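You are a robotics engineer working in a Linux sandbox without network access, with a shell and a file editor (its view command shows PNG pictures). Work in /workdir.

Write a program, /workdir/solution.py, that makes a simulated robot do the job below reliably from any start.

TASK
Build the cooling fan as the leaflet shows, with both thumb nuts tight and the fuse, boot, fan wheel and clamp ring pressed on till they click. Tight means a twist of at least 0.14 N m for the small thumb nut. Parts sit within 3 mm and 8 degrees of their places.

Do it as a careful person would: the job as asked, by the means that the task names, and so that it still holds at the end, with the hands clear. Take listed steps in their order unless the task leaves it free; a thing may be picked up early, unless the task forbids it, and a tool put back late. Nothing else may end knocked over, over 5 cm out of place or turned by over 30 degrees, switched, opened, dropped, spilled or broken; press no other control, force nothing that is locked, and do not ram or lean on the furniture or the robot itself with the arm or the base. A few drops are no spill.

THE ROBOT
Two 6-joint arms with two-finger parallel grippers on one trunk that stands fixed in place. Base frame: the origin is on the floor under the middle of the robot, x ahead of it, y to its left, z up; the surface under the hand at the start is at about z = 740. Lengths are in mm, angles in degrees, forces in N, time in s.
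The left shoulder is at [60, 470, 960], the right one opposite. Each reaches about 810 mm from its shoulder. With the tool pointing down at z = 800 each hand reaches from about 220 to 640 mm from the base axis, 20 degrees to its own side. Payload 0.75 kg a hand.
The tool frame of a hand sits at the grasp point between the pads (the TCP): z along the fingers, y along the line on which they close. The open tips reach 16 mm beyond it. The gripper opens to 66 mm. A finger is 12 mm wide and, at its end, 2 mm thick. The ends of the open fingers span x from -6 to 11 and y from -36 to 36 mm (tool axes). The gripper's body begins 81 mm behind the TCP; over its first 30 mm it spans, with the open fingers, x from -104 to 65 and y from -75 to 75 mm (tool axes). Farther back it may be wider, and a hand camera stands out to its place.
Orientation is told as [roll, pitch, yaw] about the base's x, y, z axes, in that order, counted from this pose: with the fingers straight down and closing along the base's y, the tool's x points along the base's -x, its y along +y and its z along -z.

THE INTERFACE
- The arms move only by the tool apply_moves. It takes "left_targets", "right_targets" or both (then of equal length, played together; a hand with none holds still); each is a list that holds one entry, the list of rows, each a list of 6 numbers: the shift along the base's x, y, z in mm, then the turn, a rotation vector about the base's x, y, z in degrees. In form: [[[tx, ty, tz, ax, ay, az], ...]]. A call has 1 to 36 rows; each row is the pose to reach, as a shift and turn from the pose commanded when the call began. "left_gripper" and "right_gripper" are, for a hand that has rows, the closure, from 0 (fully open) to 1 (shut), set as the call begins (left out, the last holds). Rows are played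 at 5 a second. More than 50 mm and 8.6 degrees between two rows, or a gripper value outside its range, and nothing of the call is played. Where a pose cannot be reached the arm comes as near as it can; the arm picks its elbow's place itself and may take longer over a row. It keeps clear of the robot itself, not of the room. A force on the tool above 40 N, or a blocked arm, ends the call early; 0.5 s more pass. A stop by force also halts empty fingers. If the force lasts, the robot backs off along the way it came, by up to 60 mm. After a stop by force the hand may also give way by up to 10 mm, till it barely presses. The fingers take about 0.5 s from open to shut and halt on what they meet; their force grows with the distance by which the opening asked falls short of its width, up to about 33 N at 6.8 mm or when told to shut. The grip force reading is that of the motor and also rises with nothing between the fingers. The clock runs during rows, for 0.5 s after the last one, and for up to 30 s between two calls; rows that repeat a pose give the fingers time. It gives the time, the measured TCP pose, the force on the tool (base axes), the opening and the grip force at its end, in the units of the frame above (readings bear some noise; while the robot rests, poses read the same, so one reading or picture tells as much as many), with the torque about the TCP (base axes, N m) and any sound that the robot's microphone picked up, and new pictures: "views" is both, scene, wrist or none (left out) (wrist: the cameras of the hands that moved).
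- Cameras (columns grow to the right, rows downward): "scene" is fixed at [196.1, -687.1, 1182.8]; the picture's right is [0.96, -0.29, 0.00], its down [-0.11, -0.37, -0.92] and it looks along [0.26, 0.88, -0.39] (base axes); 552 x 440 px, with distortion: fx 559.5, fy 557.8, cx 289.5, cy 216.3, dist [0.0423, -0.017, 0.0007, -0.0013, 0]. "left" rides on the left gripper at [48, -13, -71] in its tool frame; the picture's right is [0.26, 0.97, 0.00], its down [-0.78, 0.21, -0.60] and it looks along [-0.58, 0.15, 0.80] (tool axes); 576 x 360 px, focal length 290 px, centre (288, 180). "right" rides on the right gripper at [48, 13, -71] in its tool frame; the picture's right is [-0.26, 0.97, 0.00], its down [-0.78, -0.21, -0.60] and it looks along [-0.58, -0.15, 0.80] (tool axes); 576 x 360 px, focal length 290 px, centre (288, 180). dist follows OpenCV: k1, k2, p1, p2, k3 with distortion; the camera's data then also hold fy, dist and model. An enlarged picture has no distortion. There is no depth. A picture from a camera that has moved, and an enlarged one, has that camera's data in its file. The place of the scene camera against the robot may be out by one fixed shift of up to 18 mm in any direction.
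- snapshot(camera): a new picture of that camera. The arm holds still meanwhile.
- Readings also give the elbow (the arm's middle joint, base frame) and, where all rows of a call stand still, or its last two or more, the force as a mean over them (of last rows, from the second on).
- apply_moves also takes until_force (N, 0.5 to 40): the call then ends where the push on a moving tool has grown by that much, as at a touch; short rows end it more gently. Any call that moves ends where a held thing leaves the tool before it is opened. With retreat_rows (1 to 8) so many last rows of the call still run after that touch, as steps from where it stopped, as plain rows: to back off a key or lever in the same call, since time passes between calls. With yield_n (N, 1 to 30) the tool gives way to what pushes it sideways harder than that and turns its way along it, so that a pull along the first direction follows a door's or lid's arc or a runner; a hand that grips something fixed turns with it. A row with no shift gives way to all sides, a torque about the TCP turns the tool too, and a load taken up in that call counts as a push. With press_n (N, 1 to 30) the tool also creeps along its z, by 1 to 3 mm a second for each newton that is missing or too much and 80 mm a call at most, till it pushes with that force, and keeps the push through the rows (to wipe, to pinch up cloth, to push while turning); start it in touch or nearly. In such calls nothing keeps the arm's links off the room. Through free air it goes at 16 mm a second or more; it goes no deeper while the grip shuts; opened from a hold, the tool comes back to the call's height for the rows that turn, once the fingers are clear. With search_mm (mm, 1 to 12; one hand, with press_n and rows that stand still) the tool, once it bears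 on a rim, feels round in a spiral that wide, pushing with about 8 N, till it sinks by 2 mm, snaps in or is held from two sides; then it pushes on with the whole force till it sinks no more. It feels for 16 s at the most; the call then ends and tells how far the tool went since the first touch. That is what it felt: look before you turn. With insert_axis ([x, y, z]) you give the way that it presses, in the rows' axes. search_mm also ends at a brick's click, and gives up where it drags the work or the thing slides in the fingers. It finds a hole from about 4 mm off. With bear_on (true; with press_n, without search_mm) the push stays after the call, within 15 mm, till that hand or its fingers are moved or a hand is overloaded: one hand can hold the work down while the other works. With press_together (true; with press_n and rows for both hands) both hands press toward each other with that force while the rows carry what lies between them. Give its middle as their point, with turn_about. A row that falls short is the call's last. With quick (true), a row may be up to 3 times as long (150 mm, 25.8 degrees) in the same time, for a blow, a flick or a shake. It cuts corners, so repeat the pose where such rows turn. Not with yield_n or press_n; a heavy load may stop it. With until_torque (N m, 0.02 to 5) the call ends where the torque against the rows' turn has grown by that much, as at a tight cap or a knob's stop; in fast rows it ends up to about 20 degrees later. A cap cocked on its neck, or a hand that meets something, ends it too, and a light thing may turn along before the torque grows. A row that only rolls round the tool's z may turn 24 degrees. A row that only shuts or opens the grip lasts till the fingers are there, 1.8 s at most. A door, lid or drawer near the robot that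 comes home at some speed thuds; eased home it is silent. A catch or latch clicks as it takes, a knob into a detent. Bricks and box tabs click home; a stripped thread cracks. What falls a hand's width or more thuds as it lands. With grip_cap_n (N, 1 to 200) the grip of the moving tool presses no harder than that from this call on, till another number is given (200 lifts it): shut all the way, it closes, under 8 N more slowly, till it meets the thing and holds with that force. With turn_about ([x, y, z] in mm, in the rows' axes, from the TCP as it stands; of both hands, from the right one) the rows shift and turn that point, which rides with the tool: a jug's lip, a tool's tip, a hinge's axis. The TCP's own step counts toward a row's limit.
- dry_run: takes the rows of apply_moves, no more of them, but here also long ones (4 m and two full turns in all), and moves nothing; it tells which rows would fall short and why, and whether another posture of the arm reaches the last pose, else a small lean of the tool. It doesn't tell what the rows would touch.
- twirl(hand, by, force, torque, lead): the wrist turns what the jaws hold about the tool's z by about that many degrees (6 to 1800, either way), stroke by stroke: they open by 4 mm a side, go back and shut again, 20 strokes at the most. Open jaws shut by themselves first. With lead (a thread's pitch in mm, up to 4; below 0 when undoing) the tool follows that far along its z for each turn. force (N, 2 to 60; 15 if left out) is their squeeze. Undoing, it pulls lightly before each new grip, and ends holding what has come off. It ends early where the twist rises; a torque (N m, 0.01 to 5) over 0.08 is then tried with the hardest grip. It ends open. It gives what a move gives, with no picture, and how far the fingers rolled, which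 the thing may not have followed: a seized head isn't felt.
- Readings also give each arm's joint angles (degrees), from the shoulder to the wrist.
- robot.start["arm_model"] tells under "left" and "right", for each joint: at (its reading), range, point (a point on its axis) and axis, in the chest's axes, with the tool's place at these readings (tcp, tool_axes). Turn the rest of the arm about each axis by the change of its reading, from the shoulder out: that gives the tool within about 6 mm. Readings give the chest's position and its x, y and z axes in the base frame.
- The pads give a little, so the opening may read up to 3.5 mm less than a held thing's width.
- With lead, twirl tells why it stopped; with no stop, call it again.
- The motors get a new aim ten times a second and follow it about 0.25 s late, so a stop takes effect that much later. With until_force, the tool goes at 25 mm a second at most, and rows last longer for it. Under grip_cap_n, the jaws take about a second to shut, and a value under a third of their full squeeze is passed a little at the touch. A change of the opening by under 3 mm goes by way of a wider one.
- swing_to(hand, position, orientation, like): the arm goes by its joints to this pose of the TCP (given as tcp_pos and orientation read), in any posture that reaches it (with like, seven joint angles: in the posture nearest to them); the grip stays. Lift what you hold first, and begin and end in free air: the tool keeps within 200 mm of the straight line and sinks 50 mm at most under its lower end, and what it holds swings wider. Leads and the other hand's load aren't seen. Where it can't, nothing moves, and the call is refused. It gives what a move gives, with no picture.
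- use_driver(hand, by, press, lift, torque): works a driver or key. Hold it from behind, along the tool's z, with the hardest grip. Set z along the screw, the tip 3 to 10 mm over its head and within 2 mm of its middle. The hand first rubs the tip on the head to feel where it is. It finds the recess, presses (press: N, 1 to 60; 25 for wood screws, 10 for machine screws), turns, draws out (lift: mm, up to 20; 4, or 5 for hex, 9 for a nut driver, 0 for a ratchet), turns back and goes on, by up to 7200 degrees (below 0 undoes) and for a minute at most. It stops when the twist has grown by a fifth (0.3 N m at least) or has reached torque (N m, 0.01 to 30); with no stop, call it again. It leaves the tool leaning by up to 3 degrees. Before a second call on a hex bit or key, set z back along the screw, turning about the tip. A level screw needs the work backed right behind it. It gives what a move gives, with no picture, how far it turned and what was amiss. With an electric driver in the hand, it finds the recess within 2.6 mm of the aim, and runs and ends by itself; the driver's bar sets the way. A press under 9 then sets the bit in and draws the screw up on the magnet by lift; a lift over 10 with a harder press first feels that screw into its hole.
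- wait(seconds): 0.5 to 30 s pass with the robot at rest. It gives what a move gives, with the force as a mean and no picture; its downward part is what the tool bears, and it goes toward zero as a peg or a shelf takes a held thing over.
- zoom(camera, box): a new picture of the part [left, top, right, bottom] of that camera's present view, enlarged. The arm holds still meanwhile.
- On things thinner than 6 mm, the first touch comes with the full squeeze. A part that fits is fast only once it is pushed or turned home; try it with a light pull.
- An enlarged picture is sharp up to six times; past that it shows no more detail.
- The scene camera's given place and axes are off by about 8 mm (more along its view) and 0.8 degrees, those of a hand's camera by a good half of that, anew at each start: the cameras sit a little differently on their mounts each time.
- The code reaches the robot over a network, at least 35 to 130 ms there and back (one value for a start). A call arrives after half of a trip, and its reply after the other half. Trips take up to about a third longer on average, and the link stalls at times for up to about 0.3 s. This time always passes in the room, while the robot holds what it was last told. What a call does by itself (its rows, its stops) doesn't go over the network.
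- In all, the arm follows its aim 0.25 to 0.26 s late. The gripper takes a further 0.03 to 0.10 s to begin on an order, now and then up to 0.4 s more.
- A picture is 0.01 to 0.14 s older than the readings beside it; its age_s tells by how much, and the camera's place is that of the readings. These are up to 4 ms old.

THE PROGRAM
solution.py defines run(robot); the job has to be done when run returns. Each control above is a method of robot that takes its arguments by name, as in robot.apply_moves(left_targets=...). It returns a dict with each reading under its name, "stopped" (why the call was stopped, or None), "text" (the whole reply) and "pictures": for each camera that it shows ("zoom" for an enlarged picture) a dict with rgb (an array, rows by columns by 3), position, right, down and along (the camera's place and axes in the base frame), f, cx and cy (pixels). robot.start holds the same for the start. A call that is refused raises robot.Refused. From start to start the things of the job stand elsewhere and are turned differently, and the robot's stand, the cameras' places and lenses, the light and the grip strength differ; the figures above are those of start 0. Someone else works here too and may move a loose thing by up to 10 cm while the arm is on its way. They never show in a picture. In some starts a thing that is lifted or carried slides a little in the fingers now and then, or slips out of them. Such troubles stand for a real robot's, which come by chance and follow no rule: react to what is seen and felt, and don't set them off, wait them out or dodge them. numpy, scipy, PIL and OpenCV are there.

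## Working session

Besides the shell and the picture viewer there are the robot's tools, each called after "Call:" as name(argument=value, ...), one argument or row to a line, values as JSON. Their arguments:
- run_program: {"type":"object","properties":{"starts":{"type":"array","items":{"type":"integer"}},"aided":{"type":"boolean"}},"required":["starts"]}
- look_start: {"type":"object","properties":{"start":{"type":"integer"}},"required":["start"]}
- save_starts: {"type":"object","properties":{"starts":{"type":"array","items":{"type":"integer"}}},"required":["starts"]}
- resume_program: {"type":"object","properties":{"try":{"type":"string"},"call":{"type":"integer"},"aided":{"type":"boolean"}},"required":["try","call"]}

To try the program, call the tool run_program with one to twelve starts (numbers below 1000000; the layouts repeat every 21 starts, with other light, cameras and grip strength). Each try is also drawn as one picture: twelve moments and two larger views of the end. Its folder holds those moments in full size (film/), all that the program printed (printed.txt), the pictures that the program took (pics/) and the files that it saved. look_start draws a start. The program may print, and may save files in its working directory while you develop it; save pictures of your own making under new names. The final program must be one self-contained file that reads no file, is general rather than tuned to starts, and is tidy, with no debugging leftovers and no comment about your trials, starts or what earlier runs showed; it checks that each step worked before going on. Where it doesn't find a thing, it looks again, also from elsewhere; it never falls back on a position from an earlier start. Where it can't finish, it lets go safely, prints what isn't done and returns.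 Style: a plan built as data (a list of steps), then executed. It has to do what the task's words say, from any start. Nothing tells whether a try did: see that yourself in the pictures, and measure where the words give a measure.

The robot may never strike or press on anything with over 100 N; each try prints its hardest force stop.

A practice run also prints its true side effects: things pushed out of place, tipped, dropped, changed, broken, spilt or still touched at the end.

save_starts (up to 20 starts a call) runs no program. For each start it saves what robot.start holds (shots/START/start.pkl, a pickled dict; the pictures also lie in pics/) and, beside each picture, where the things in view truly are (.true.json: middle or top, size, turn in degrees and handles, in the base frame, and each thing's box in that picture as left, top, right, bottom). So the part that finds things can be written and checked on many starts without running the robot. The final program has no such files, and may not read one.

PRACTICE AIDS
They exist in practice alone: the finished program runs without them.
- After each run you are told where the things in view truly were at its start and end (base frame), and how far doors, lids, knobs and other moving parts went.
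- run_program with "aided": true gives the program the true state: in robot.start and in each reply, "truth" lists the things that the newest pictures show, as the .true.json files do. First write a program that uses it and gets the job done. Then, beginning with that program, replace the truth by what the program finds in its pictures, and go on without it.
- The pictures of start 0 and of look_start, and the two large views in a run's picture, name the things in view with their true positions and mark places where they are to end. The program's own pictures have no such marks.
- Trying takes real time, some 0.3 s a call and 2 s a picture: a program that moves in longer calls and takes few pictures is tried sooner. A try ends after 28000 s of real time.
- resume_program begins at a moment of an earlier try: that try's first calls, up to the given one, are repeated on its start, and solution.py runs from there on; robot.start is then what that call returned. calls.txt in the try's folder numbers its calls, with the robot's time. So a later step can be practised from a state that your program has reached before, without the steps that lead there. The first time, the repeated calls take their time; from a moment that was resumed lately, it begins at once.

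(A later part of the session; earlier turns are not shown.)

```bash
cd /workdir; cat src/50_arm.py src/60_world.py
```

```text
# ---------------------------------------------------------------------------
# An arm: its sag and friction, the error of its readings, its camera
# ---------------------------------------------------------------------------

JOINT_LOW = np.array([-110, -45, 27, -165, 8, -172])
JOINT_HIGH = np.array([110, 70, 160, 165, 120, 172])
# By how many degrees the joints trail their orders. The sag and a part of the friction grow with the arm's outreach.
FRICTION = np.array([0.14, 0.1, 0.2, 0.2, 0.22, 0.18])
SAG = np.array([0, 1.3, 0.5, 0, 0, 0])
FRICTION_PER_SAG = np.array([0, 0.64, 0.42, 0, 0, 0])
MOST_SAG = 1.87
STIFFNESS = np.array([1.15, 3.1, 4.0, 1.2, 1.6, 0.13])
SIDEWAYS = np.array([1, 1, 0.3, 0.25, 0.25, 0.25])

# The error of the readings: joint offsets, shoulder shift, flex, tool offset, and a rest that holds only nearby.
OFFSETS, STAND, FLEX, TOOL, NEARBY = slice(0, 6), slice(6, 9), 9, slice(10, 16), slice(16, 22)
ERROR_SPREAD = np.r_[1, 0.8, 1.5, 2.5, 2.5, 2.5, 16, 16, 6, 0.8, [0.5] * 3, [0.3] * 3, [0.7] * 3, [0.2] * 3]


class Trouble(Exception):
    """Something didn't go as planned; weight tells how much of the patience for a step that uses up."""

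    def __init__(self, message, weight=1.0):
        super().__init__(message)
        self.weight = weight


class Stopped(Trouble):
    """The robot cut a move short."""


def joint_margin(joints):
    """How many degrees the joints are inside their working range."""
    return np.minimum(joints - JOINT_LOW, JOINT_HIGH - joints).min(-1)


def leaning(azimuth, lean):
    """The tool's axes with the fingers leaning from straight down toward an azimuth, closing across it."""
    return turn(0, 0, azimuth) @ turn(0, -lean, 0) @ TOOL_DOWN


def outreach(joints):
    """How far the wrist is out, as a share of the usual working distance."""
    upper, lower = np.radians(joints[..., 1] + ELBOW_OFFSET), np.radians(joints[..., 1] + joints[..., 2])
    return (UPPER_ARM * np.sin(upper) + FOREARM * np.sin(lower)) / 520


def carried(offset):
    """Turns the nudge of a pose into that of a pose which rides with it, so far off."""
    matrix = np.eye(6)
    matrix[:3, 3:] = np.radians(np.cross(np.eye(3), offset)).T
    return matrix


def line_to(start, goal, stride):
    """Poses along the straight way, about stride mm apart and closer toward the end."""
    step = difference(goal, start)
    count = int(np.ceil(max(norm(step[:3]), 5 * norm(step[3:]), 0.1) / stride * 1.5))
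    return [nudged(start, step * (1 - (1 - k / count) ** 1.5)) for k in range(1, count + 1)]


class Arm:
    def __init__(self, robot, name):
        side = 1 if name == "left" else -1
        self.robot, self.name, self.side = robot, name, side
        self.stand = shift(60, 470 * side, 960)
        self.shoulder = self.stand
        self.mount = placed(turn(0, 0, -90 - 14.8 * side) @ turn(36.63, 0, 0) @ turn(0, 0, 180), (48, -13 * side, -71))
        self.error, self.doubt = np.zeros(22), np.diag(ERROR_SPREAD ** 2.0)
        self.way, self.clicked = 0.0, False
        self.other = self.part = self.held = self.pinch = None
        self.lens = Picture(robot.start["pictures"][name], self.mount)
        self.read(robot.start)
        self.ordered = self.joints - SAG / 2
        self.order_is_known = False

    def read(self, reply):
        pose = shift(reply[f"{self.name}_tcp_pos"])
        pose[:3, :3] = Rotation.from_euler("xyz", reply[f"{self.name}_orientation"], degrees=True).as_matrix()
        self.joints = inverse(inv(self.stand) @ pose @ TOOL_DOWN)
        self.width = float(reply[f"{self.name}_gripper_width"])
        self.force = np.array(reply[f"{self.name}_wrist_force"], float)
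        self.torque = np.array(reply[f"{self.name}_torque"], float)
        self.reply = reply

    def call(self, control, **arguments):
        try:
            reply = getattr(self.robot, control)(**arguments)
        except self.robot.Refused as refusal:
            raise Trouble(f"the robot refused a move: {refusal}") from refusal
        for sound in re.findall(r"\b(snap|click|pop)\b", reply["text"]):
            self.clicked = self.other.clicked = sound != "pop"
        self.read(reply)
        self.other.read(reply)

    # Where the hand truly is

    def pose_at(self, joints, error=None):
        error = self.error if error is None else error
        true = joints + error[OFFSETS] + np.eye(6)[1] * error[FLEX] * outreach(joints)
        return nudged(shift(error[STAND]) @ self.shoulder @ forward(true) @ nudged(np.eye(4), error[TOOL]), error[NEARBY])

    def joints_for(self, poses):
        poses, nearby = np.array(poses), self.error[NEARBY]
        poses[..., :3, 3] -= nearby[:3]
        poses[..., :3, :3] = turn(-nearby[3:])[:3, :3] @ poses[..., :3, :3]
        true = inverse(inv(shift(self.error[STAND]) @ self.shoulder) @ poses @ inv(nudged(np.eye(4), self.error[TOOL])))
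        joints = true - self.error[OFFSETS]
        joints[..., 1] -= self.error[FLEX] * outreach(joints)
        return joints

    @property
    def pose(self):
        return self.pose_at(self.joints)

    def shape(self, width=None):
        return hand_shape(round(self.width if width is None else width, 1), self.side)

    def balls(self, joints=None):
        """Balls (x, y, z, radius) that enclose the hand, the forearm and the load."""
        joints = self.joints if joints is None else joints
        pose = self.pose_at(joints)
        upper = self.shoulder @ turn(0, 0, joints[0]) @ turn(0, joints[1] + ELBOW_OFFSET, 0)
        forearm = np.linspace(apply(pose, -HAND_LENGTH * UP), apply(upper, UPPER_ARM * UP), 6)[1:]
        balls = [np.c_[apply(pose, HAND_BALLS[:, :3]), HAND_BALLS[:, 3]], np.c_[forearm, [52] * 5]]
        if self.part:
            balls.append([*apply(pose @ self.held, self.part.shape.middle), self.part.shape.radius])
        return np.vstack(balls)

    def error_rates(self):
        here = self.pose
        return np.array([difference(self.pose_at(self.joints, self.error + step), here)
                         for step in 0.01 * np.eye(len(self.error))]).T / 0.01

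    def scene_doubt(self):
        """The covariance of the kit's pose as the hand's camera sees it."""
        rates, to_kit = self.error_rates(), carried(-self.pose[:3, 3])
        return to_kit @ (rates @ self.doubt @ rates.T + np.linalg.inv(sureness(0.2, 0.05))) @ to_kit.T

    def learn(self, seen, noise):
        """Take in that the hand was seen at a pose, with that covariance."""
        before = self.error
        for _ in range(2):
            rates = self.error_rates()
            gain = self.doubt @ rates.T @ np.linalg.inv(rates @ self.doubt @ rates.T + noise)
            self.error = before + gain @ (difference(seen, self.pose) + rates @ (self.error - before))
        self.doubt = self.doubt - gain @ rates @ self.doubt
        self.doubt = (self.doubt + self.doubt.T) / 2

    def forget(self, travel):
        self.way += travel
        keep = np.ones(len(self.error))
        keep[NEARBY] = np.exp(-travel / 150)
        self.error = self.error * keep
        self.doubt = self.doubt * np.outer(keep, keep) + np.diag((1 - keep ** 2 + 3e-7 * travel) * ERROR_SPREAD ** 2)

    # Seeing

    def screens(self, camera):
        return [(fingers(round(self.width, 1)), camera @ inv(self.mount)), (self.other.shape(), self.other.pose)]

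    def picture(self, raw):
        return Picture(raw, self.pose @ self.mount, self.screens(self.pose @ self.mount))

    def snapshot(self):
        self.way = 0.0
        return self.picture(self.robot.snapshot(camera=self.name)["pictures"][self.name])

    def view_from(self, pose, width):
        """What the camera would take in from a pose of the hand."""
        view = copy.copy(self.lens)
        view.camera, view.screens = pose @ self.mount, [(fingers(round(width, 1)), pose)]
        return view

    def zoom(self, points, margin):
        """An enlarged picture of some points, with a margin in mm."""
        view = self.view_from(self.pose, self.width)
        pixels = np.clip(view.project(points), 0, view.size)
        wanted = np.ptp(pixels, axis=0) + 2 * margin * view.scale(np.mean(points, 0))
        size = view.size * np.clip(np.ceil(72 * max(wanted / view.size)), 12, 60) / 72
        corner = np.clip((pixels.min(0) + pixels.max(0) - size) / 2, 0, view.size - size).round()
        box = np.r_[corner, corner + size].round().astype(int).tolist()
        return self.picture(self.robot.zoom(camera=self.name, box=box)["pictures"]["zoom"])

    def mosaic(self, wide):
        """A wide picture in three times the detail, put together from enlarged ones that are brought to its exposure."""
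        step, tiles = wide.size // 3, []
        for top, left in itertools.product(range(0, wide.size[1], step[1]), range(0, wide.size[0], step[0])):
            right, bottom = (step + (left, top)).tolist()
            tile = self.robot.zoom(camera=self.name, box=[left, top, right, bottom])["pictures"]["zoom"]["rgb"]
            small, coarse = cv2.resize(tile, step, interpolation=cv2.INTER_AREA), wide.rgb[top:bottom, left:right]
            unclipped = small.max(2) < 245
            gain = (coarse[unclipped].sum(0) + 1.0) / (small[unclipped].sum(0) + 1.0)
            tiles.append(np.where(tile < 245, np.minimum(tile * gain, 255), cv2.resize(coarse, wide.size)))
        cx, cy = 3 * (wide.centre + 0.5)
        rgb = np.vstack([np.hstack(tiles[first:first + 3]) for first in (0, 3, 6)])
        return Picture({"rgb": rgb, "f": 3 * wide.focal, "cx": cx, "cy": cy}, wide.camera, wide.screens)

    def find_mount(self, raws):
        """See from the open fingers in some pictures how the camera sits on the hand."""
        shape, steps = fingers(round(self.width, 1)), []
        for picture in (Picture(raw, self.mount) for raw in raws):
            starts = slide(shape, [shift(self.mount[:3, 2] * depth) for depth in range(-18, 19, 3)], picture, 10, 0.8)
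            fit = best_fit(refine(shape, pose, [picture], sureness(4, 0.3), 1.5, anchor=np.eye(4)) for _, pose in starts[:2])
            steps.append((*difference(fit.pose, np.eye(4)), fit.score ** 12))
        steps = np.array(steps)
        self.mount = inv(nudged(np.eye(4), np.average(steps[:, :6], 0, steps[:, 6] + 1e-30))) @ self.mount

    # Moving

    def send(self, orders, width=None, **options):
        """Order a row of joint angles, and an opening."""
        if width is not None:
            options[f"{self.name}_gripper"] = float(np.clip(1 - width / FULL_WIDTH, 0, 1))
        rows, last = [], self.ordered
        for order in np.clip(orders, JOINT_LOW - 5, JOINT_HIGH + 3):
            step = difference(forward(order), forward(last))
            count = int(max(norm(step[:3]) / 46, norm(step[3:]) / 8.2) / (3 if options.get("quick") else 1)) + 1
            rows += list(np.linspace(last, order, count + 1)[1:])
            last = order
        for first in range(0, len(rows), 36):
            origin, before, batch = forward(self.ordered), forward(self.joints), rows[first:first + 36]
            options[f"{self.name}_targets"] = [[difference(forward(row), origin).tolist() for row in batch]]
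            self.call("apply_moves", **options)
            self.ordered = batch[-1]
            self.forget(norm(difference(forward(self.joints), before) * (1, 1, 1, 3, 3, 3)) + 1)
            if self.reply["stopped"] or "out of reach" in self.reply["text"]:
                self.ordered, self.order_is_known = self.joints - SAG / 4, False
                raise Stopped(f"the {self.name} arm was stopped: {self.reply['stopped'] or 'out of reach'}")

    def strain(self, point, force, joints=None):
        """By how much the orders must lead for a frame on the tool to push with a force."""
        rates = joint_rates(self.joints if joints is None else joints, point)[:3]
        return np.degrees(force) / 1000 @ self.shoulder[:3, :3] @ rates / STIFFNESS

    def drag(self, joints):
        """How far the joints sag in a posture, and how much farther friction lets them trail either way."""
        sag = SAG * outreach(joints)
        if self.part and self.part.kind.weight:
            sag = sag + self.strain(self.held, -self.part.kind.weight * UP, joints)
        return sag, FRICTION + FRICTION_PER_SAG * abs(sag)

    @property
    def is_overloaded(self):
        return self.drag(self.joints)[0][1] > MOST_SAG

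    def follow(self, path, width=None, touching=False, strain=0.0, **options):
        """Lead the joints along a path, with each order ahead of its joint by the friction.

        Orders count from the ones before, so a miss in free air is taken as a sign of where they have got to.
        """
        last, orders = self.joints, []
        slack = self.ordered + self.drag(last)[0] - last
        for joints in np.array(path) + strain:
            sag, friction = self.drag(joints)
            slack, way = np.clip(slack, -1.3 * friction, 1.3 * friction), np.sign(joints - last)
            slack += way * np.maximum(friction - way * slack, 0) * np.clip(abs(joints - last) / 0.08, 0, 0.95)
            orders.append(joints - sag + slack)
            last = joints
        self.send(orders, width, **options)
        if not touching:
            self.ordered = self.ordered + 0.35 * np.clip(self.joints - last - slack + np.clip(slack, -friction, friction), -0.8, 0.8)

    def sparing(self, path):
        """A short path, changed so that the elbow and the wrist do the lifting if the load is too much for the shoulder."""
        if not self.is_overloaded:
            return path
        rates = joint_rates(self.joints, self.held)
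        instead = np.insert(np.linalg.pinv(np.delete(rates, 1, 1)) @ rates[:, 1], 1, -1)
        return path + np.outer(np.minimum(np.array(path)[:, 1] - self.joints[1], 0), instead)

    def glide(self, goal, stride=12.0, width=None, touching=False):
        self.follow(self.sparing(self.joints_for(line_to(self.pose, goal, stride))), width, touching)

    def edge_toward(self, goal, point, weights, touching=False, push=0.0):
        """One fine step of a frame that rides with the tool. Joints move only where that is worth their friction."""
        miss = difference(goal, self.pose @ point) * weights
        rates = np.kron(np.eye(2), self.shoulder[:3, :3]) @ joint_rates(self.joints, point) * np.c_[weights]
        sag, friction = self.drag(self.joints)
        slack, steps = np.clip(self.ordered + sag - self.joints, -friction, friction), []
        for moving in itertools.product((0, 1), repeat=6):
            used = rates * moving
            step = np.linalg.solve(used.T @ used + 0.02 * np.eye(6), used.T @ miss)
            scatter = (0.02 + 0.1 * abs(np.sign(step) * friction - slack)) * np.linalg.norm(used, axis=0)
            steps.append((norm(miss - used @ step) ** 2 + norm(scatter) ** 2, step))
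        path = self.sparing([self.joints + min(steps[1:], key=lambda entry: entry[0])[1]])
        self.follow(path, None, touching, self.strain(point, -push * UP))

    def settle(self, goal, point, within, tries=4, weights=SIDEWAYS):
        """Bring a frame that rides with the tool to the goal. Gives the weighted miss."""
        for attempt in range(tries + 1):
            miss = norm(difference(goal, self.pose @ point) * weights)
            if miss < within or attempt == tries:
                return miss
            self.edge_toward(goal, point, weights)

    def grip(self, width, **options):
        """Set the opening and leave the orders as they are."""
        self.send([self.ordered], width, **options)

    def swing_to(self, joints):
        """Go through free air to joint angles, by a move that also fixes what is ordered."""
        pose = self.stand @ forward(joints)
        orientation = Rotation.from_matrix((pose @ TOOL_DOWN)[:3, :3]).as_euler("xyz", degrees=True)
        self.call("swing_to", hand=self.name, position=pose[:3, 3].tolist(), orientation=orientation.tolist(),
                  like=self.reply[f"{self.name}_joint angles"])
        self.ordered, self.order_is_known = joints, True
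        self.forget(100)

# ---------------------------------------------------------------------------
# What the robot knows of the bench
# ---------------------------------------------------------------------------

@dataclass(eq=False)
class Part:
    kind: Kind
    pose: np.ndarray
    information: np.ndarray = field(default_factory=lambda: sureness(4, 6))
    fitted: bool = False
    slot_seen: bool = False
    needs_new_hold: bool = False
    has_a_top: bool = False
    failed_grips: list = field(default_factory=list)
    tamps: int = 0
    skew_allowed: float = 6.0
    turned: float = 0.0

    @property
    def shape(self):
        return self.kind.shape

    @property
    def is_landmark(self):
        return self.fitted and self.kind is not NUT

    @property
    def middle(self):
        return apply(self.pose, self.shape.middle)

    @property
    def cloud(self):
        return apply(self.pose, self.shape.cloud)


def ball_gap(first, second):
    apart = np.linalg.norm(first[:, None, :3] - second[None, :, :3], axis=2)
    return (apart - first[:, None, 3] - second[None, :, 3]).min()


class World:
    def __init__(self, robot):
        self.robot = robot
        self.arms = left, right = Arm(robot, "left"), Arm(robot, "right")
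        left.other, right.other = right, left
        self.parts, self.last_seen = [], {}
        self.base, self.assembly = np.eye(4), list(BASE.pieces)
        self.place_kit(shift(550, 0, 752))
        self.place_base(self.base)

    def place_kit(self, pose):
        """Take the kit's frame to be at this pose of the robot's base frame."""
        self.robot_base = inv(pose)
        for arm in self.arms:
            arm.shoulder = self.robot_base @ arm.stand

    def place_base(self, pose):
        """Note where the fan's base, which is loose, stands on the board."""
        for part in self.parts:
            if part.fitted:
                part.pose = pose @ inv(self.base) @ part.pose
        self.base, self.bench = pose, Shape(*BOARD.pieces, *[piece.slid(pose) for piece in BASE.pieces])
        self.fan = Shape(*[piece.slid(pose) for piece in self.assembly])
        self.landmarks = Shape(*BOARD.pieces, *self.fan.pieces)

    def build_in(self, part, seat):
        """Note that a part is on its seat. Unless it is still to be turned, it serves as a landmark from now on."""
        part.fitted, part.pose = True, self.base @ seat
        if part.is_landmark:
            solid = [piece for piece in part.shape.pieces if piece.tube or piece.planes is not None]
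            self.assembly += [replace(piece, skin=piece.skin[:0]).slid(seat) for piece in solid]
            self.place_base(self.base)

    def pause(self, seconds=0.5):
        self.arms[0].call("wait", seconds=seconds)
        for arm in self.arms:
            if arm.part:
                arm.part.pose = arm.pose @ arm.held

    def resting(self, but=None):
        return [part for part in self.parts if part is not but and all(part is not arm.part for arm in self.arms)]

    def obstacles(self, but=None):
        return np.vstack([self.bench.cloud[self.bench.cloud[:, 2] > -1], *[part.cloud for part in self.resting(but)]])

    def solids(self, but=None):
        return [(part.shape, part.pose) for part in self.parts if part is not but]

    def screens(self, but=None):
        return [(self.bench, np.eye(4)), *self.solids(but)]

    def holder(self, part):
        return next((arm for arm in self.arms if arm.part is part), None)

    def lose(self, part):
        self.parts.remove(part)
        self.last_seen[part.kind] = part.middle

    def floor(self, points):
        """The height of what is under some points: the table, the board, the base or what is built on it."""
        built = [part.shape.summit(apply(inv(part.pose), points)) + part.pose[2, 3] for part in self.parts if part.fitted]
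        return np.max([ground(points), self.bench.summit(points), *built], 0)

    def grounded(self, part):
        """What the bench tells of a loose part's pose: as it would be propped up, and as it would lie flat if it can."""
        cloud, floor = part.cloud, self.floor(part.cloud)
        height = min(cloud[:, 2].min() - TABLE, self.bench.distance(cloud).min())
        fits = [Fit(shift(0, 0, -height) @ part.pose, information=sureness((99, 99, 1.5 if height < 7 else 99), 99))]
        if np.ptp(floor) < 1 and abs(cloud[:, 2].min() - floor[0]) < 7:
            fits.append(Fit(part.kind.laid_flat(part.pose, floor[0]), information=sureness((99, 99, 0.8), (0.1, 0.1, 99))))
        return fits

    def look(self, *requests):
        """Take pictures, each asked for as (arm, points, margin), and see from the kit in them where the hands are.

        Without points the picture is a wide one. An arm that has come some way takes a wide one in any case.
        """
        self.pause()
        taken = []
        for arm, points, margin in requests:
            wide = [arm.snapshot()] if points is None or arm.way > 40 else []
            taken.append((arm, wide + ([] if points is None else [arm.zoom(points, margin)])))
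        at_base = points is not None and norm(np.mean(points, 0)[:2] - self.base[:2, 3]) < 60
        for arm, pictures in taken[::-1]:
            if at_base and len(pictures) > 1:
                self.track_base(arm, pictures[0])
        for arm, pictures in taken:
            is_sure = self.take_bearings(arm, pictures, at_base)
            if at_base and not is_sure and len(pictures) > 1:
                self.take_bearings(arm, pictures)
            if len(taken) > 1:
                pictures[-1].slack = 0.2 if is_sure else 1.0
        for arm, pictures in taken:
            pictures[-1].screens = arm.screens(pictures[-1].camera)
            if arm.part:
                arm.part.pose = arm.pose @ arm.held
        return [pictures[-1] for _, pictures in taken]

    def sight(self, shape, pictures, expected, doubt, screens=()):
        """Fit the board, the fan or both to some pictures, of which the first is searched if it is a wide one."""
        screens, pose = [*screens, *[(part.shape, part.pose) for part in self.parts if not part.is_landmark]], expected
        if trace(shape, pose, pictures[0], screens).spans.sum() < 350:
            return None

        def roughly(starts):
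            return best_fit(refine(shape, start, pictures[:1], np.linalg.inv(4 * doubt), slop, screens, expected)
                            for start, slop in starts)

        if pictures[0].focal < 1.1 * self.arms[0].lens.focal:
            fit, spread = roughly([(pose, 1.5), (pose, 5)]), np.sqrt(np.trace(doubt[:3, :3]))
            if spread > 4 or fit.score < CLEARLY_SEEN:
                count = int(np.sqrt(doubt[5, 5]))
                guesses = [turn(0, 0, 2 * step) @ pose for step in range(-count, count + 1)]
                slid = slide(shape, guesses, pictures[0], 2 * spread + 5, 2.5, screens)[:3]
                fit = best_fit([fit, roughly([(start, 4) for _, start in slid])])
            pose = fit.pose
        fit = refine(shape, pose, pictures, np.linalg.inv(doubt), 1.0, screens, expected)
        return fit if fit.score > 0.35 else None

    def take_bearings(self, arm, pictures, at_base=False):
        """See where a hand is from the board and the fan, or from the fan alone for work on it."""
        before = arm.pose
        for picture in pictures:
            picture.camera, picture.screens = before @ arm.mount, arm.screens(before @ arm.mount)
        fit = self.sight(self.fan if at_base else self.landmarks, pictures, np.eye(4), arm.scene_doubt())
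        if fit:
            to_hand = carried(before[:3, 3])
            arm.learn(inv(fit.pose) @ before, to_hand @ np.linalg.inv(fit.information) @ to_hand.T + np.linalg.inv(sureness(0.1, 0.06)))
            for picture in pictures:
                picture.camera = inv(fit.pose) @ picture.camera
                picture.screens = arm.screens(picture.camera)
        return fit

    def track_base(self, arm, picture):
        """See in a wide picture whether the base has slid on the board. A small change is taken in only by a share."""
        known = Fit(np.eye(4), information=np.linalg.inv(arm.scene_doubt()))
        board = self.sight(BOARD, [picture], known.pose, arm.scene_doubt(), [(self.fan, known.pose)])
        if board:
            known = fused(known, replace(board, information=(board.information - known.information) / 10))
        for mm, degrees, least in ((8, 2.9, 0.42), (40, 8, 0.55)):
            sliding = np.diag([mm, mm, 0, 0, 0, degrees]) ** 2
            doubt = np.linalg.inv(known.information) + sliding
            fan = self.sight(self.fan, [picture], known.pose, doubt)
            if fan and fan.score > least:
                step = sliding @ np.linalg.solve(doubt, difference(fan.pose, known.pose))
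                has_slid = norm(step) > 4
                self.place_base(nudged(np.eye(4), step * (1 if has_slid else 0.25)) @ self.base)
                arm.other.forget(100 * has_slid)
                break


def gap(shape, pose, cloud):
    """How far a solid is from the ground and from some points."""
    own = apply(pose, shape.cloud)
    local = apply(inv(pose), cloud)
    near = local[np.linalg.norm(local - shape.middle, axis=1) < shape.radius + 20]
    return (own[:, 2] - ground(own, 1.0)).min(), min(shape.distance(near).min(initial=20.0), LEAFLET.distance(own).min() + 8)


# ---------------------------------------------------------------------------
# Going through free air
# ---------------------------------------------------------------------------

PLATFORM_EDGE = np.array([180.0, 0.0, 820.0])


def home(arm):
    return np.array([-8 * arm.side, -25, 118, 0, 70, 0], float)


def joint_path(corners, stride):
    """Joint angles along the way through some corners, starting and ending slowly."""
    corners = np.array(corners)
    marks = np.r_[0, np.cumsum(np.linalg.norm(np.diff(corners, axis=0) * (9, 7, 6, 3.5, 5, 3.5), axis=1) + 1e-6)]
    share = np.linspace(0, 1, int(1.4 * marks[-1] / stride) + 4)[1:]
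    eased = share - 0.7 * np.sin(2 * np.pi * share) / (2 * np.pi)
    return np.array([np.interp(eased * marks[-1], marks, angles) for angles in corners.T]).T


def raised(arm, joints, height):
    pose = arm.pose_at(joints)
    return np.clip(arm.joints_for(shift(0, 0, max(height - pose[2, 3], 0)) @ pose), JOINT_LOW, JOINT_HIGH)


def trunk_gap(arm, joints):
    """How far the hand is from the robot's own platform."""
    beyond = np.maximum(apply(arm.stand @ forward(joints), HAND_BALLS[:, :3]) - PLATFORM_EDGE, 0)
    return (np.hypot(beyond[:, 0], beyond[:, 2]) - HAND_BALLS[:, 3]).min()


def room_at(arm, joints, width, cloud):
    pose = arm.pose_at(joints)
    load = gap(arm.part.shape, pose @ arm.held, cloud) if arm.part else ()
    return min(*gap(arm.shape(width), pose, cloud), *load, trunk_gap(arm, joints) + 12)


def clashes(arm, path):
    others = arm.other.balls()
    least = min(25, ball_gap(arm.balls(), others) - 2)
    return any(ball_gap(arm.balls(joints), others) < least for joints in path)


def route(world, arm, goal, width):
    """The corners of a way to some joint angles that is clear of the bench, and whether the other arm is in it."""
    cloud, start, ways = world.obstacles()[::3], arm.joints, []
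    ends = [(arm.pose_at(joints)[:3, 3], room_at(arm, joints, width, cloud)) for joints in (start, goal)]
    for height, back in ((-99, 0), (90, 0), (135, 0), (175, 0), (135, 0.4), (220, 0), (200, 0.6), (260, 1.0)):
        up, down = raised(arm, start, height), raised(arm, goal, height)
        between = [joints + back * (home(arm) - joints) * (0, 1, 1, 0, 0.5, 0) for joints in np.linspace(up, down, 6)[[1, 4]]]
        corners, short = [start, up, *between, down, goal], 0
        path = joint_path(corners, 26)
        for joints in path:
            wanted = min(18, *[room - 2 + 0.3 * norm(arm.pose_at(joints)[:2, 3] - end[:2]) for end, room in ends])
            short = max(short, wanted - room_at(arm, joints, width, cloud))
            if short > 10:
                break
        else:
            clash = clashes(arm, path)
            ways.append((short + 0.5 * clash, corners, clash))
            if ways[-1][0] == 0:
                break
    if not ways:
        raise Trouble(f"the {arm.name} arm has no free way")
    return min(ways, key=lambda way: way[0])[1:]


def travel(world, arm, goal, width=None, insist=True):
    """Go to some joint angles. If the other arm is in the way it is sent home, or else nothing moves."""
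    if joint_margin(goal) < -3:
        raise Trouble(f"the {arm.name} arm can't reach that far")
    corners, clash = route(world, arm, goal, max(arm.width, width or 0))
    if clash:
        if not insist:
            return False
        if not travel(world, arm.other, home(arm.other), insist=False):
            raise Trouble("the arms are in each other's way")
    arm.follow(joint_path(corners, 45 if arm.part else 105), width, quick=not arm.part)
    return True
```

```bash
cd /workdir; cat src/80_skills.py src/85_nuts.py src/78_bench.py
```

```text
# ---------------------------------------------------------------------------
# Setting a part on its seat, watched from the side by the other hand
# ---------------------------------------------------------------------------

TOE = shift(8.5, 0.0, FINGERTIP[2])
ASTRAY = 4.5
MOST_TAMPS = 4


def post_watcher(world, arm, tools, points):
    """Put the other hand where it sees some points from the side while this one works through the tool poses."""
    watcher, focus = arm.other, points.mean(0)
    busy = np.vstack([arm.balls(joints) for joints in arm.joints_for(tools)])
    screens = [(arm.shape(), tools[0]), (BASE, world.base), *[(part.shape, part.pose) for part in world.parts if part.fitted]]
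    own_view = heading(focus - (tools[0] @ arm.mount)[:3, 3])

    def cost(tool):
        view, awkward = watcher.view_from(tool, FULL_WIDTH), posture_cost(watcher, tool)
        if np.isinf(awkward) or ball_gap(watcher.balls(watcher.joints_for(tool)), busy) < 45 or tool[2, 3] < 110:
            return np.inf
        in_line = np.cos(np.radians(heading(focus - view.eye) - own_view))
        return awkward / 3 + 8 * in_line ** 2 + norm(focus - view.eye) / 60 + 8 * (1 - view.shows(points, screens).mean())

    posts = [facing(watcher, focus, swerve, slope, distance) for swerve in range(-75, 76, 15)
             for slope in (18, 28) for distance in (230, 280, 340, 400)]
    costs, present = [cost(post) for post in posts], cost(watcher.pose)
    for index in np.argsort(costs)[:4]:
        if costs[index] + 1.2 >= present or travel(world, watcher, watcher.joints_for(posts[index]), FULL_WIDTH, insist=False):
            break


class Seating:
    """A held part on its way down to its seat."""

    def __init__(self, world, step, move):
        self.world, self.step, self.move, self.arm, self.part = world, step, move, move.arm, move.arm.part

    def above(self, height):
        return shift(0, 0, height) @ self.part.kind.twin(self.world.base @ self.step.seat, self.arm.pose @ self.arm.held)

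    @property
    def miss(self):
        return difference(self.arm.pose @ self.arm.held, self.above(0))

    def measure(self):
        """Look at the part from both sides. Gives whether it still sits in the hand as the move was planned for."""
        arm, planned = self.arm, inv(self.move.hold.pose)
        self.part.needs_new_hold = not measure_load(self.world, arm, [arm, arm.other])
        change = difference(self.part.kind.twin(arm.held, planned), planned)
        return not self.part.needs_new_hold and norm(change * (1, 1, 1, 0.6, 0.6, 0.6)) < 7

    def make_sure(self):
        if not self.measure():
            raise Trouble(f"the {self.part.kind.name} has slid in the fingers", 0.5)

    def arrive(self):
        world, arm, rise = self.world, self.arm, self.step.gates[0]
        tools = [shift(0, 0, height) @ self.move.end @ inv(arm.held) for height in (rise + 5, rise + 24, 0)]
        travel(world, arm, arm.joints_for(tools[1]))
        post_watcher(world, arm, tools, apply(tools[0] @ arm.held, self.part.shape.cloud[::8]))
        self.make_sure()
        lower(arm, self.above(rise + 8), 8, 2)

    def line_up(self, gate, threaded):
        lower(self.arm, self.above(gate + 5), 9, self.step.force, threaded, ASTRAY)
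        lower(self.arm, self.above(gate + 2.5), 2.5, 2, threaded, ASTRAY)
        for _ in range(4):
            if norm(self.miss * SIDEWAYS * (1, 1, 0, 1, 1, 1)) < 0.7 or self.miss[2] < gate - 1:
                break
            self.arm.edge_toward(self.above(self.miss[2] - 0.5), self.arm.held, SIDEWAYS, threaded)

    def is_on(self):
        return self.miss[2] < self.step.gates[0] - 3 and norm(self.miss[:2]) < 3.3 and norm(self.miss[3:]) < 12

    def start_on(self):
        """Ease the part onto the tip of its studs, shaft or tab. Gives whether it went."""
        gate, force = self.step.gates[0], self.step.force
        self.line_up(gate, False)
        lower(self.arm, self.above(gate - 4), 2.5, min(force, 10), False, 1.2)
        if self.miss[2] < gate - 2.5:
            lower(self.arm, self.above(max(gate - 7, 0)), 2.5, force, True, ASTRAY)
            self.measure()
        return self.is_on()

    def slide_down(self):
        """Lower the part past the heights at which it may catch. Gives whether it is still on."""
        arm, force, end = self.arm, self.step.force, -0.5 if self.step.clicks else self.move.let_go + 1
        for gate in self.step.gates[1:]:
            for attempt in range(3):
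                if self.miss[2] < gate - 2.5:
                    break
                if attempt:
                    arm.glide(self.above(gate + 5) @ inv(arm.held), 4, touching=True)
                    self.measure()
                if not self.is_on():
                    return False
                self.line_up(gate, True)
                lower(arm, self.above(gate - 4), 2.5, force, True, ASTRAY)
        if lower(arm, self.above(end), 9.0, force, True, ASTRAY) > 3:
            self.measure()
        return self.is_on()

    def descend(self):
        arm = self.arm
        for _ in range(4):
            if not self.is_on():
                self.make_sure()
            if (self.is_on() or self.start_on()) and self.slide_down():
                release(self.world, arm)
                return
            arm.glide(shift(0, 0, self.step.gates[0] + 9 - self.miss[2]) @ arm.pose, 5)
            for each in self.world.arms:
                each.forget(100)
        self.part.needs_new_hold, self.part.slot_seen = True, False
        raise Trouble(f"the {self.part.kind.name} doesn't go on", 2)


def plan_tamp(world, part, drop):
    """The arm and the tool pose with which the fingertips can press a part down by some way."""
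    height, opening = part.kind.crown
    cloud, crown = world.obstacles(part), shift(apply(part.pose, height * UP))
    tools = np.array([crown @ leaning(azimuth, lean) @ inv(TOE) for azimuth in range(-120, 121, 10) for lean in range(0, 66, 5)])
    options = sorted(((cost, arm, tool) for arm in world.arms for cost, tool in zip(posture_cost(arm, tools), tools)),
                     key=lambda option: option[0])
    for cost, arm, tool in options:
        if np.isfinite(cost + posture_cost(arm, backed(tool, HOVER))):
            ways = [backed(tool, HOVER), backed(tool, 15), tool, shift(0, 0, -drop) @ tool]
            if min(*hand_gaps(arm, opening, ways, cloud), gap(arm.shape(opening), shift(0, 0, 3) @ tool, part.cloud)[1]) > 0.5:
                return arm, tool
    raise Trouble(f"the fingers don't reach the {part.kind.name}", 2)


def seat_miss(world, part, step):
    return difference(part.pose, part.kind.twin(world.base @ step.seat, part.pose))


def check_seat(world, part, step):
    """See where a part that is on its studs or shaft has come to rest. Gives how far it stands proud."""
    seat = part.kind.twin(world.base @ step.seat, part.pose)
    height = max(part.pose[2, 3] - seat[2, 3], 0) + 4
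    for height in (height, step.gates[0]):
        part.pose = seat
        pictures = world.look(*[(arm, np.vstack([part.cloud, part.cloud + height * UP]), 8) for arm in world.arms])
        fit = fit_over(world, part, pictures, seat, height)
        if fit.score > SEEN:
            part.pose = part.kind.twin(fit.pose, seat)
            return (part.cloud - apply(seat, part.shape.cloud))[:, 2].max()
    world.lose(part)
    raise Trouble(f"the {part.kind.name} isn't on its seat")


def bed_down(world, part, step):
    """Check a part that has been let go over its seat, and press it down if it needs that. Gives whether it is home.

    A part whose ends look alike and which doesn't click when it is pressed home is the wrong way up.
    """
    def is_home():
        is_down = check_seat(world, part, step) < 2 + 0.3 * min(part.tamps, 3)
        is_mute = step.clicks and not world.arms[0].clicked
        if is_down and is_mute and part.tamps and part.kind.reversible:
            part.pose, part.has_a_top, part.tamps = part.kind.twin(part.pose, TOOL_DOWN), True, 0
            raise Trouble(f"the {part.kind.name} doesn't click", 2)
        if part.kind.slotted and abs(seat_miss(world, part, step)[5]) > part.skew_allowed:
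            part.tamps, part.skew_allowed = MOST_TAMPS, part.skew_allowed + 0.7
            raise Trouble(f"the {part.kind.name} sits askew")
        return is_down and (not is_mute or part.tamps > 1)

    if min(norm(arm.pose[:3, 3] - part.middle) for arm in world.arms) < 120 and is_home():
        return True
    drop = max(part.pose[2, 3] - step.seat[2, 3], 0)
    arm, tool = plan_tamp(world, part, min(drop, 10))
    travel(world, arm, arm.joints_for(backed(tool, HOVER)), part.kind.crown[1] + 20)
    post_watcher(world, arm, [backed(tool, HOVER), tool], part.cloud[::8])
    crown = apply(part.pose, part.kind.crown[0] * UP)
    if is_home():
        return True
    tool, arm.held = shift(apply(part.pose, part.kind.crown[0] * UP) - crown) @ tool, TOE
    part.tamps += 1
    arm.glide(backed(tool, 6), 6)
    arm.settle(shift(0, 0, 3.5) @ tool @ TOE, TOE, 0.8)
    arm.grip(part.kind.crown[1], grip_cap_n=6)
    lower(arm, shift(0, 0, -min(drop, 10) - 1.5) @ tool @ TOE, 2.5, min(step.force + 2 * part.tamps, 16))
    arm.glide(backed(arm.pose, 4), 4)
    arm.glide(backed(arm.pose, HOVER), 12, part.kind.crown[1] + 8)
    arm.grip(part.kind.crown[1] + 20, grip_cap_n=200)
    return False


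def is_threaded(world, part, step):
    miss = seat_miss(world, part, step)
    if world.holder(part) or part.has_a_top and tilt_of(part.pose) > 90:
        return False
    return norm(miss[:2]) < 4.5 and -4 < miss[2] < step.gates[0] - 1 and norm(miss[3:] * (1, 1, 0.6)) < 20


def fit_part(world, step):
    """Do the next thing that brings the part of a step onto its seat. Gives whether it is there."""
    parts = [part for part in world.parts if part.kind is step.kind and not part.fitted]
    empty_hands(world, parts)
    if not parts:
        search(world, step)
        return False
    part = min(parts, key=lambda part: (not world.holder(part), len(part.failed_grips) // 2, norm(part.middle - step.seat[:3, 3])))
    threaded, holder = is_threaded(world, part, step), world.holder(part)
    if threaded and part.tamps < MOST_TAMPS:
        if bed_down(world, part, step):
            world.build_in(part, step.seat)
        return part.fitted
    move = plan_move(world, part, step)
    if not move:
        if holder:
            put_away(world, holder)
        else:
            make_room(world, part)
    elif threaded and move.is_last:
        part.tamps = 0
        grasp(world, part, move)
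        Seating(world, step, move).descend()
    elif not holder:
        pick(world, part, move)
        if part.kind.slotted and not part.slot_seen:
            show_foot(world, move.arm)
    elif move.is_last:
        seating = Seating(world, step, move)
        seating.arrive()
        seating.descend()
    else:
        put_down(world, holder, move.end)
    return False

# ---------------------------------------------------------------------------
# Running a nut down: the hand swings about the stud, stroke by stroke
# ---------------------------------------------------------------------------

KNURL = NUT.pinches[0]
NUT_OPENING = KNURL.width + 7
STROKE_STEP = 7.5
PITCH = 0.8
THREAD = 360 * 5 / PITCH
TIGHT = 0.14
TWIST_NOISE = 0.06


def plan_strokes(world, part, seat):
    """The arm and the tool poses, in the seated nut's frame, of the best clockwise stroke."""
    cloud, options = world.obstacles(part), []
    cloud = cloud[cloud[:, 2] > 40]
    for arm, lean in itertools.product(world.arms, range(0, 66, 5)):
        arc = np.array([shift(KNURL.point) @ leaning(azimuth, lean) @ inv(PADS) for azimuth in np.arange(360, 0, -STROKE_STEP)])
        joints = arm.joints_for(seat @ arc)
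        free = (joint_margin(joints) > 6) & (abs(joints - np.roll(joints, 1, 0)).max(1) < 2 * STROKE_STEP)
        free[free] = [min(gap(arm.shape(NUT_OPENING), seat @ tool, cloud)) > 2 for tool in arc[free]]
        for usable, run in itertools.groupby(np.tile(np.arange(len(arc)), 2), free.__getitem__):
            run = list(run)
            spare = max(len(run) - 25, 0)
            run = run[spare // 2:len(run) - (spare + 1) // 2]
            if usable and len(run) > 3:
                options.append((len(run) * (1 - lean / 160), arm, arc[run]))
    if not options:
        raise Trouble("there is no room to turn the nut")
    return max(options, key=lambda option: option[0])[1:]


def tighten(world, step):
    """Turn a nut till it is seen to be down and felt to be stiff. The fingers slip on it well over the twist that is asked for."""
    seat = world.base @ step.seat
    nut = min((part for part in world.parts if part.kind is NUT), key=lambda part: norm(part.middle - seat[:3, 3]))
    arm, arc = plan_strokes(world, nut, seat)
    sweep, twists = STROKE_STEP * (len(arc) - 1), []

    def tools():
        return placed(seat, nut.pose[:3, 3]) @ arc

    def look():
        pictures = world.look((arm, nut.cloud, 15))
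        on_stud = placed(seat, np.r_[(world.base @ step.seat)[:2, 3], nut.pose[2, 3]])
        fit = refit(world, nut, pictures, 3, Fit(on_stud, information=sureness((0.5, 0.5, 1), 0.3)))
        if fit.score < 0.36 or norm((fit.pose - on_stud)[:2, 3]) > 2.5:
            raise Trouble("the thumb nut isn't seen on its stud")
        nut.pose = fit.pose

    travel(world, arm.other, home(arm.other))
    travel(world, arm, arm.joints_for(backed(tools()[0], HOVER)), NUT_OPENING)
    look()
    arm.glide(tools()[0], 10)
    while nut.turned < 2 * THREAD:
        arm.settle(tools()[0] @ PADS, PADS, 1.8, 2, np.array([1, 1, 0.7, 0.2, 0.2, 0.1]))
        joints = arm.joints_for(tools())
        arm.follow([arm.joints, arm.joints, *joint_path(joints, 110)], 0, True, quick=True)
        if abs(arm.width - KNURL.width + 1) > 2.5:
            raise Trouble("the fingers missed the thumb nut")
        twists.append(arm.torque[2])
        nut.turned += sweep
        nut.pose = upright(nut.pose, max(nut.pose[2, 3] - PITCH * sweep / 360, seat[2, 3]))
        arm.follow([arm.joints, *joint_path(joints[::-1], 110)], NUT_OPENING, quick=True)
        if len(twists) % 4 == 0:
            look()
        stiff = TIGHT + TWIST_NOISE * (nut.turned < THREAD + 720)
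        if nut.pose[2, 3] - seat[2, 3] < 1.5 and sum(twist > stiff for twist in twists[-4:]) > 2:
            arm.glide(backed(arm.pose, HOVER))
            return True
    raise Trouble("the thumb nut doesn't get tight", np.inf)


# ---------------------------------------------------------------------------
# Bringing the work within easy reach
# ---------------------------------------------------------------------------

MOST_DRAWN = 45.0
DRAG_FORCE = 11.0
# How far the two tabs and the coil may be from the left or else the right shoulder for the fingers to have room.
EASY_REACH = {(26, 11, 0): (695, 657), (26, -11, 0): (657, 695), (14, 0, 0): (668, 668)}


def overreach(world, base):
    return max(min(norm((apply(base, place) - arm.shoulder[:3, 3])[:2]) - reach for arm, reach in zip(world.arms, reaches))
               for place, reaches in EASY_REACH.items())


def is_under(part, base):
    return not part.fitted and (abs(apply(inv(base), part.cloud)[:, :2]) < (79, 89)).all(1).any()


def is_behind(part, base):
    x, y, _ = apply(inv(base), part.middle)
    return not part.fitted and not part.kind.weight and x > 65 and abs(y) < 110


def plan_drag(world):
    """The arm that should draw the base nearer and the way to draw it, or no arm."""
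    options = [(max(overreach(world, world.base), 0), None, np.zeros(3))]
    for arm, swerve, length in itertools.product(world.arms, (-30, -15, 0, 15, 30), np.arange(MOST_DRAWN, 15, -4)):
        way = apply(turn(0, 0, heading(arm.shoulder[:3, 3]) + swerve), (length, 0, 0))
        base = shift(way) @ world.base
        if norm(base[:2, 3]) < MOST_DRAWN + 1:
            clearing = sum(6 + 14 * part.kind.weight for part in world.parts if is_under(part, base))
            options.append((max(overreach(world, base), 0) + 5 + clearing + (length + abs(swerve)) / 20, arm, way))
    return min(options, key=lambda option: option[0])[1:]


def drag_base(world, arm, way):
    """Take a stud between the fingers and slide the base along the board."""
    stud, cloud = apply(world.base, (AXIS_X, arm.side * STUD_Y, 60)), world.obstacles()
    tools = [shift(stud) @ leaning(heading(stud - arm.shoulder[:3, 3]) + swerve, lean) @ shift(0, 0, 4) @ inv(PADS)
             for swerve in (-15, 0, 15) for lean in range(25, 56, 5)]
    costs = [posture_cost(arm, tool) + posture_cost(arm, backed(tool, HOVER))
             + crowding(min(hand_gaps(arm, 22, [backed(tool, HOVER), tool, shift(way) @ tool], cloud))) for tool in tools]
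    if np.isinf(min(costs)):
        raise Trouble("the fingers don't reach the stud", np.inf)
    tool = tools[np.argmin(costs)]
    travel(world, arm, arm.joints_for(backed(tool, HOVER)), FULL_WIDTH)
    world.look((arm, [stud], 60))
    arm.glide(tool, 8, 22)
    arm.settle(tool @ PADS, PADS, 1.5)
    arm.grip(0)
    start = arm.pose
    if arm.width > SHUT:
        path = arm.joints_for(line_to(start, shift(way) @ start, 5))
        arm.follow(path, touching=True, strain=arm.strain(PADS, DRAG_FORCE * unit(way)))
        arm.follow([arm.joints], touching=True)
        moved = (arm.pose @ PADS - start @ PADS)[:3, 3] * (1, 1, 0)
        trailing = turn(0, 0, np.cross(moved, world.base[:3, 3] - stud)[2] / 130)
        world.place_base(shift(stud + moved) @ trailing @ shift(-stud) @ world.base)
    arm.grip(22)
    arm.glide(backed(arm.pose, HOVER + 20), 12, FULL_WIDTH)
    world.look((arm, world.fan.cloud, 0))
    if norm(apply(world.base, (AXIS_X, arm.side * STUD_Y, 60)) - stud) < 5:
        raise Trouble("the base doesn't slide", 4)


def arrange_bench(world, _):
    """Fetch the parts that the motor is going to hide, and draw the base nearer if it stands far."""
    empty_hands(world)
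    arm, way = plan_drag(world)
    for part in world.resting():
        if (is_behind(part, world.base) or arm and is_under(part, shift(way) @ world.base)) and move_aside(world, part):
            return False
    if arm:
        drag_base(world, arm, way)
    return not arm
```

```bash
cd /workdir; sed -n 1,90p src/30_parts.py; sed -n 1,75p src/70_find.py
```

```text
# ---------------------------------------------------------------------------
# The kit. Its frame has the origin under the middle of the fan's base, on the board
# ---------------------------------------------------------------------------

SIDES = (1, -1)
TABLE = -12.0
AXIS_X, STUD_Y, STUD_TOP = -12.0, 32.0, 85.0
BOARD_X, BOARD_Y = (-147.0, 134.0), (-280.5, 280.5)
ROTOR_HOLDER = (68.5, 122.5)
# Brightness, redness and blueness of top faces, against those of the table, and how much the brightness varies.
TINTS = {"green": (-0.18, -0.23, -0.1, 0.2), "blue": (-0.3, -0.36, 0.48, 0.35), "red": (-0.65, 0.92, -0.07, 0.45),
         "black": (-1.0, 0.02, 0.03, 0.55), "white": (0.42, 0.04, 0.0, 0.27), "cream": (0.37, 0.05, -0.04, 0.25),
         "gold": (-0.1, 0.15, -0.63, 0.55), "brass": (-0.12, 0.23, -0.87, 0.75), "copper": (-0.35, 0.56, -0.56, 0.8),
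         "iron": (-0.35, 0.0, 0.02, 0.85), "steel": (0.08, 0.02, 0.0, 0.55), "gloss": (-0.8, 0.01, 0.03, 1.1)}


def marking(at, radius, z):
    """A ring that is drawn on a level face."""
    return Piece(circle(at, radius, z, (-0.01, 1), (0, 1), 0, 1.0))


def base():
    studs = [(AXIS_X, side * STUD_Y) for side in SIDES]
    return Shape(
        block((-65, 65), (-75, 75), (2, 14), "slate", 0.3, step=3),
        block((-42.2, 50.2), (-55.1, 55.1), (12, 18), "cream", step=3),
        block((20, 34), (-11.8, 11.8), (17, 32), "cream", step=2),
        *[tube(2.25, 18, 70, "steel", at, step=1.5) for at in studs],
        *[tube(2.5, 70, STUD_TOP, "steel", at, rounding=(0, 0.8)) for at in studs],
        *[tube(3.5, 12, 15.5, "steel", (56 * a, 66 * b), step=2) for a in SIDES for b in SIDES])


def board():
    mat = [(x, y, -0.3) for x, y in ((-144.5, -278.2), (132, -278.2), (132, 278.2), (-144.5, 278.2))]
    return Shape(
        block(BOARD_X, BOARD_Y, (TABLE - 0.5, -0.3), "green", 1.5, step=6),
        Piece(np.vstack([line(mat[i - 1], mat[i], step=6) for i in range(4)])),
        *[block((16.5, 87.5), (y - 4, y + 4), (0, 9), "wood", step=2) for y in (186, 236)],
        tube(7.7, 0, 10, "wood", ROTOR_HOLDER, bore=2.8, step=1.5),
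        tube(2.4, 0, 12, "wood", (59, -201), step=1.5))


BASE, BOARD = base(), board()
# The space in which the leaflet stands, behind the board and leaning back.
LEAFLET = Shape(hull([(x + 0.45 * z, y, z) for x in (144, 400) for y in (-200, 380) for z in (-30, 400)]))


def bracket(colour, legs, bar, boss, cone):
    bush = spokes(4.3, 2)
    return Shape(
        Piece(np.zeros((0, 14)), np.c_[bush * 4.3 + boss[1] * UP, bush * 0 + UP], "brass" if cone else colour),
        *[tube(7.5, 0, legs, colour, (0, side * STUD_Y), bore=2.8, rounding=(0.5, 0.5)) for side in SIDES],
        *[block((-6, 6), (6 * side, 28 * side), bar, colour, 0.8) for side in SIDES],
        tube(9.4, *boss, colour, bore=2.7, mouth=(0, cone), rounding=(0.5, 0.5)))


def stator():
    pieces = [block((-20, 20), (-40, 40), (0, 16), "iron", step=1.5), marking((0, 0), 15.7, 16),
              block((24, 51), (-17, 17), (-6.5, 22.5), "copper", 3, step=1.5),
              block((29, 47), (-18, 18), (22, 24), "cream", step=1.5)]
    for side in SIDES:
        pieces += [block((19, 46), (18 * side, 29 * side), (0, 16), "iron", step=1.5),
                   block((21, 54), (17.3 * side, 19 * side), (-8, 24), "cream", step=1.5),
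                   block((37.6, 38.4), (8.6 * side, 13.4 * side), (24, 31), "brass"),
                   marking((0, side * STUD_Y), 3, 16)]
    return Shape(*pieces)


def blade_points(blade, outward, across):
    """Points on a blade of the fan wheel; outward and across run from 0 to 1."""
    outward, across = (grid.ravel() for grid in np.meshgrid(outward, across))
    angle = np.radians(72 * blade + (4.2 * outward - 34) * (1 - across) + (16.6 + 14 * outward) * across)
    radius = 10 + 42 * outward
    return np.c_[radius * np.cos(angle), radius * np.sin(angle), 11 + 11.7 * across]


def wheel():
    pieces = [tube(10, 0, 32.1, "cream", rounding=(0, 0.4)), tube(6.05, 31, 41, "cream", rounding=(0, 0.8))]
    steps = np.linspace(0, 1, 17)
    for blade in range(5):
        rims = blade_points(blade, steps, 0), blade_points(blade, steps, 1), blade_points(blade, 1, steps)
        face = blade_points(blade, steps[1::2], steps[1::2])
        pieces.append(Piece(np.vstack([line(a, b, step=9) for rim in rims for a, b in zip(rim, rim[1:])]),
                            np.c_[face, face * 0 + UP], "cream"))
        pieces += [hull(blade_points(blade, span, (0, 0.5, 1)), slack=0.25) for span in ((0, 0.4), (0.4, 1))]
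    return Shape(*pieces)


def rotor():
    return Shape(tube(15, 10.4, 26.8, "iron", rounding=(0.8, 0.8)), marking((0, 0), 8.9, 26.8),

# ---------------------------------------------------------------------------
# Finding the kit, and learning from it how the arms' readings err
# ---------------------------------------------------------------------------

def aimed(arm, focus, azimuth, slope, distance):
    """The tool pose from which the camera looks at a point."""
    along = apply(turn(0, 0, azimuth) @ turn(0, slope, 0), (1, 0, 0))
    tool = leaning(azimuth, 54 - slope)
    tool = swing((tool @ arm.mount)[:3, 2], along) @ tool
    return placed(tool @ arm.mount, focus - distance * along) @ inv(arm.mount)


def facing(arm, focus, swerve, slope, distance):
    """The same, with the azimuth counted from the line between the shoulder and the point."""
    return aimed(arm, np.array(focus, float), heading(focus - arm.shoulder[:3, 3]) + swerve, slope, distance)


def stand_back(world, arm, swerve, slope, distance):
    """Bring a hand to where it looks at the fan from at least some distance."""
    posts = arm.joints_for([facing(arm, (0, 0, 80), swerve * arm.side, slope, distance + more) for more in range(0, 300, 30)])
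    travel(world, arm, posts[np.argmax(np.minimum(joint_margin(posts), 15))], FULL_WIDTH)


def scene_picture(world, raw):
    camera = shift(raw["position"])
    camera[:3, :3] = Rotation.from_matrix(np.transpose([raw["right"], raw["down"], raw["along"]])).as_matrix()
    return Picture(raw, world.robot_base @ camera)


def spot_kit(world, picture):
    guesses = [shift(x, y, 0) @ turn(0, 0, yaw) for x in range(-120, 121, 60) for y in range(-280, 281, 70) for yaw in range(-8, 9, 4)]
    starts = [placed(pose, picture.on_level(picture.project(pose[:3, 3]), 0))
              for _, pose in slide(world.bench, guesses, picture, 45, 4, stride=2)[:8]]
    return best_fit(refine(world.bench, pose, [picture], sureness((30, 30, 8), (1.5, 1.5, 4)), 8) for pose in starts)


def find_kit(world):
    def pictures():
        height, width = world.robot.start["pictures"]["scene"]["rgb"].shape[:2]
        yield scene_picture(world, world.robot.zoom(camera="scene", box=[0, 0, width, height])["pictures"]["zoom"])
        for arm in world.arms:
            travel(world, arm, arm.joints_for(facing(arm, (0, 0, 0), 0, 50, 420)))
            world.pause()
            yield arm.snapshot()

    for picture in pictures():
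        fit = spot_kit(world, picture)
        if fit.score > 0.42:
            world.place_kit(inv(world.robot_base) @ upright(fit.pose, 0))
            return
    raise Trouble("the fan's base is nowhere to be seen")


def calibrate(world, arm):
    """Learn how the camera sits on the hand and where the hand truly is."""
    stations = []
    for swerve, slope, distance in ((-15, 44, 370), (20, 38, 330), (0, 30, 280)):
        stand_back(world, arm, swerve, slope, distance)
        world.pause()
        stations.append((arm.joints, world.robot.snapshot(camera=arm.name)["pictures"][arm.name]))
    arm.find_mount([world.robot.start["pictures"][arm.name], *[raw for _, raw in stations]])
    fits = []
    for arm.joints, raw in stations:
        arm.forget(150)
        fits.append(world.take_bearings(arm, [arm.picture(raw)]))
    if not any(fits):
        raise Trouble(f"the {arm.name} hand doesn't see the fan's base")
    travel(world, arm, home(arm))


# ---------------------------------------------------------------------------
# Finding the loose parts
# ---------------------------------------------------------------------------
```

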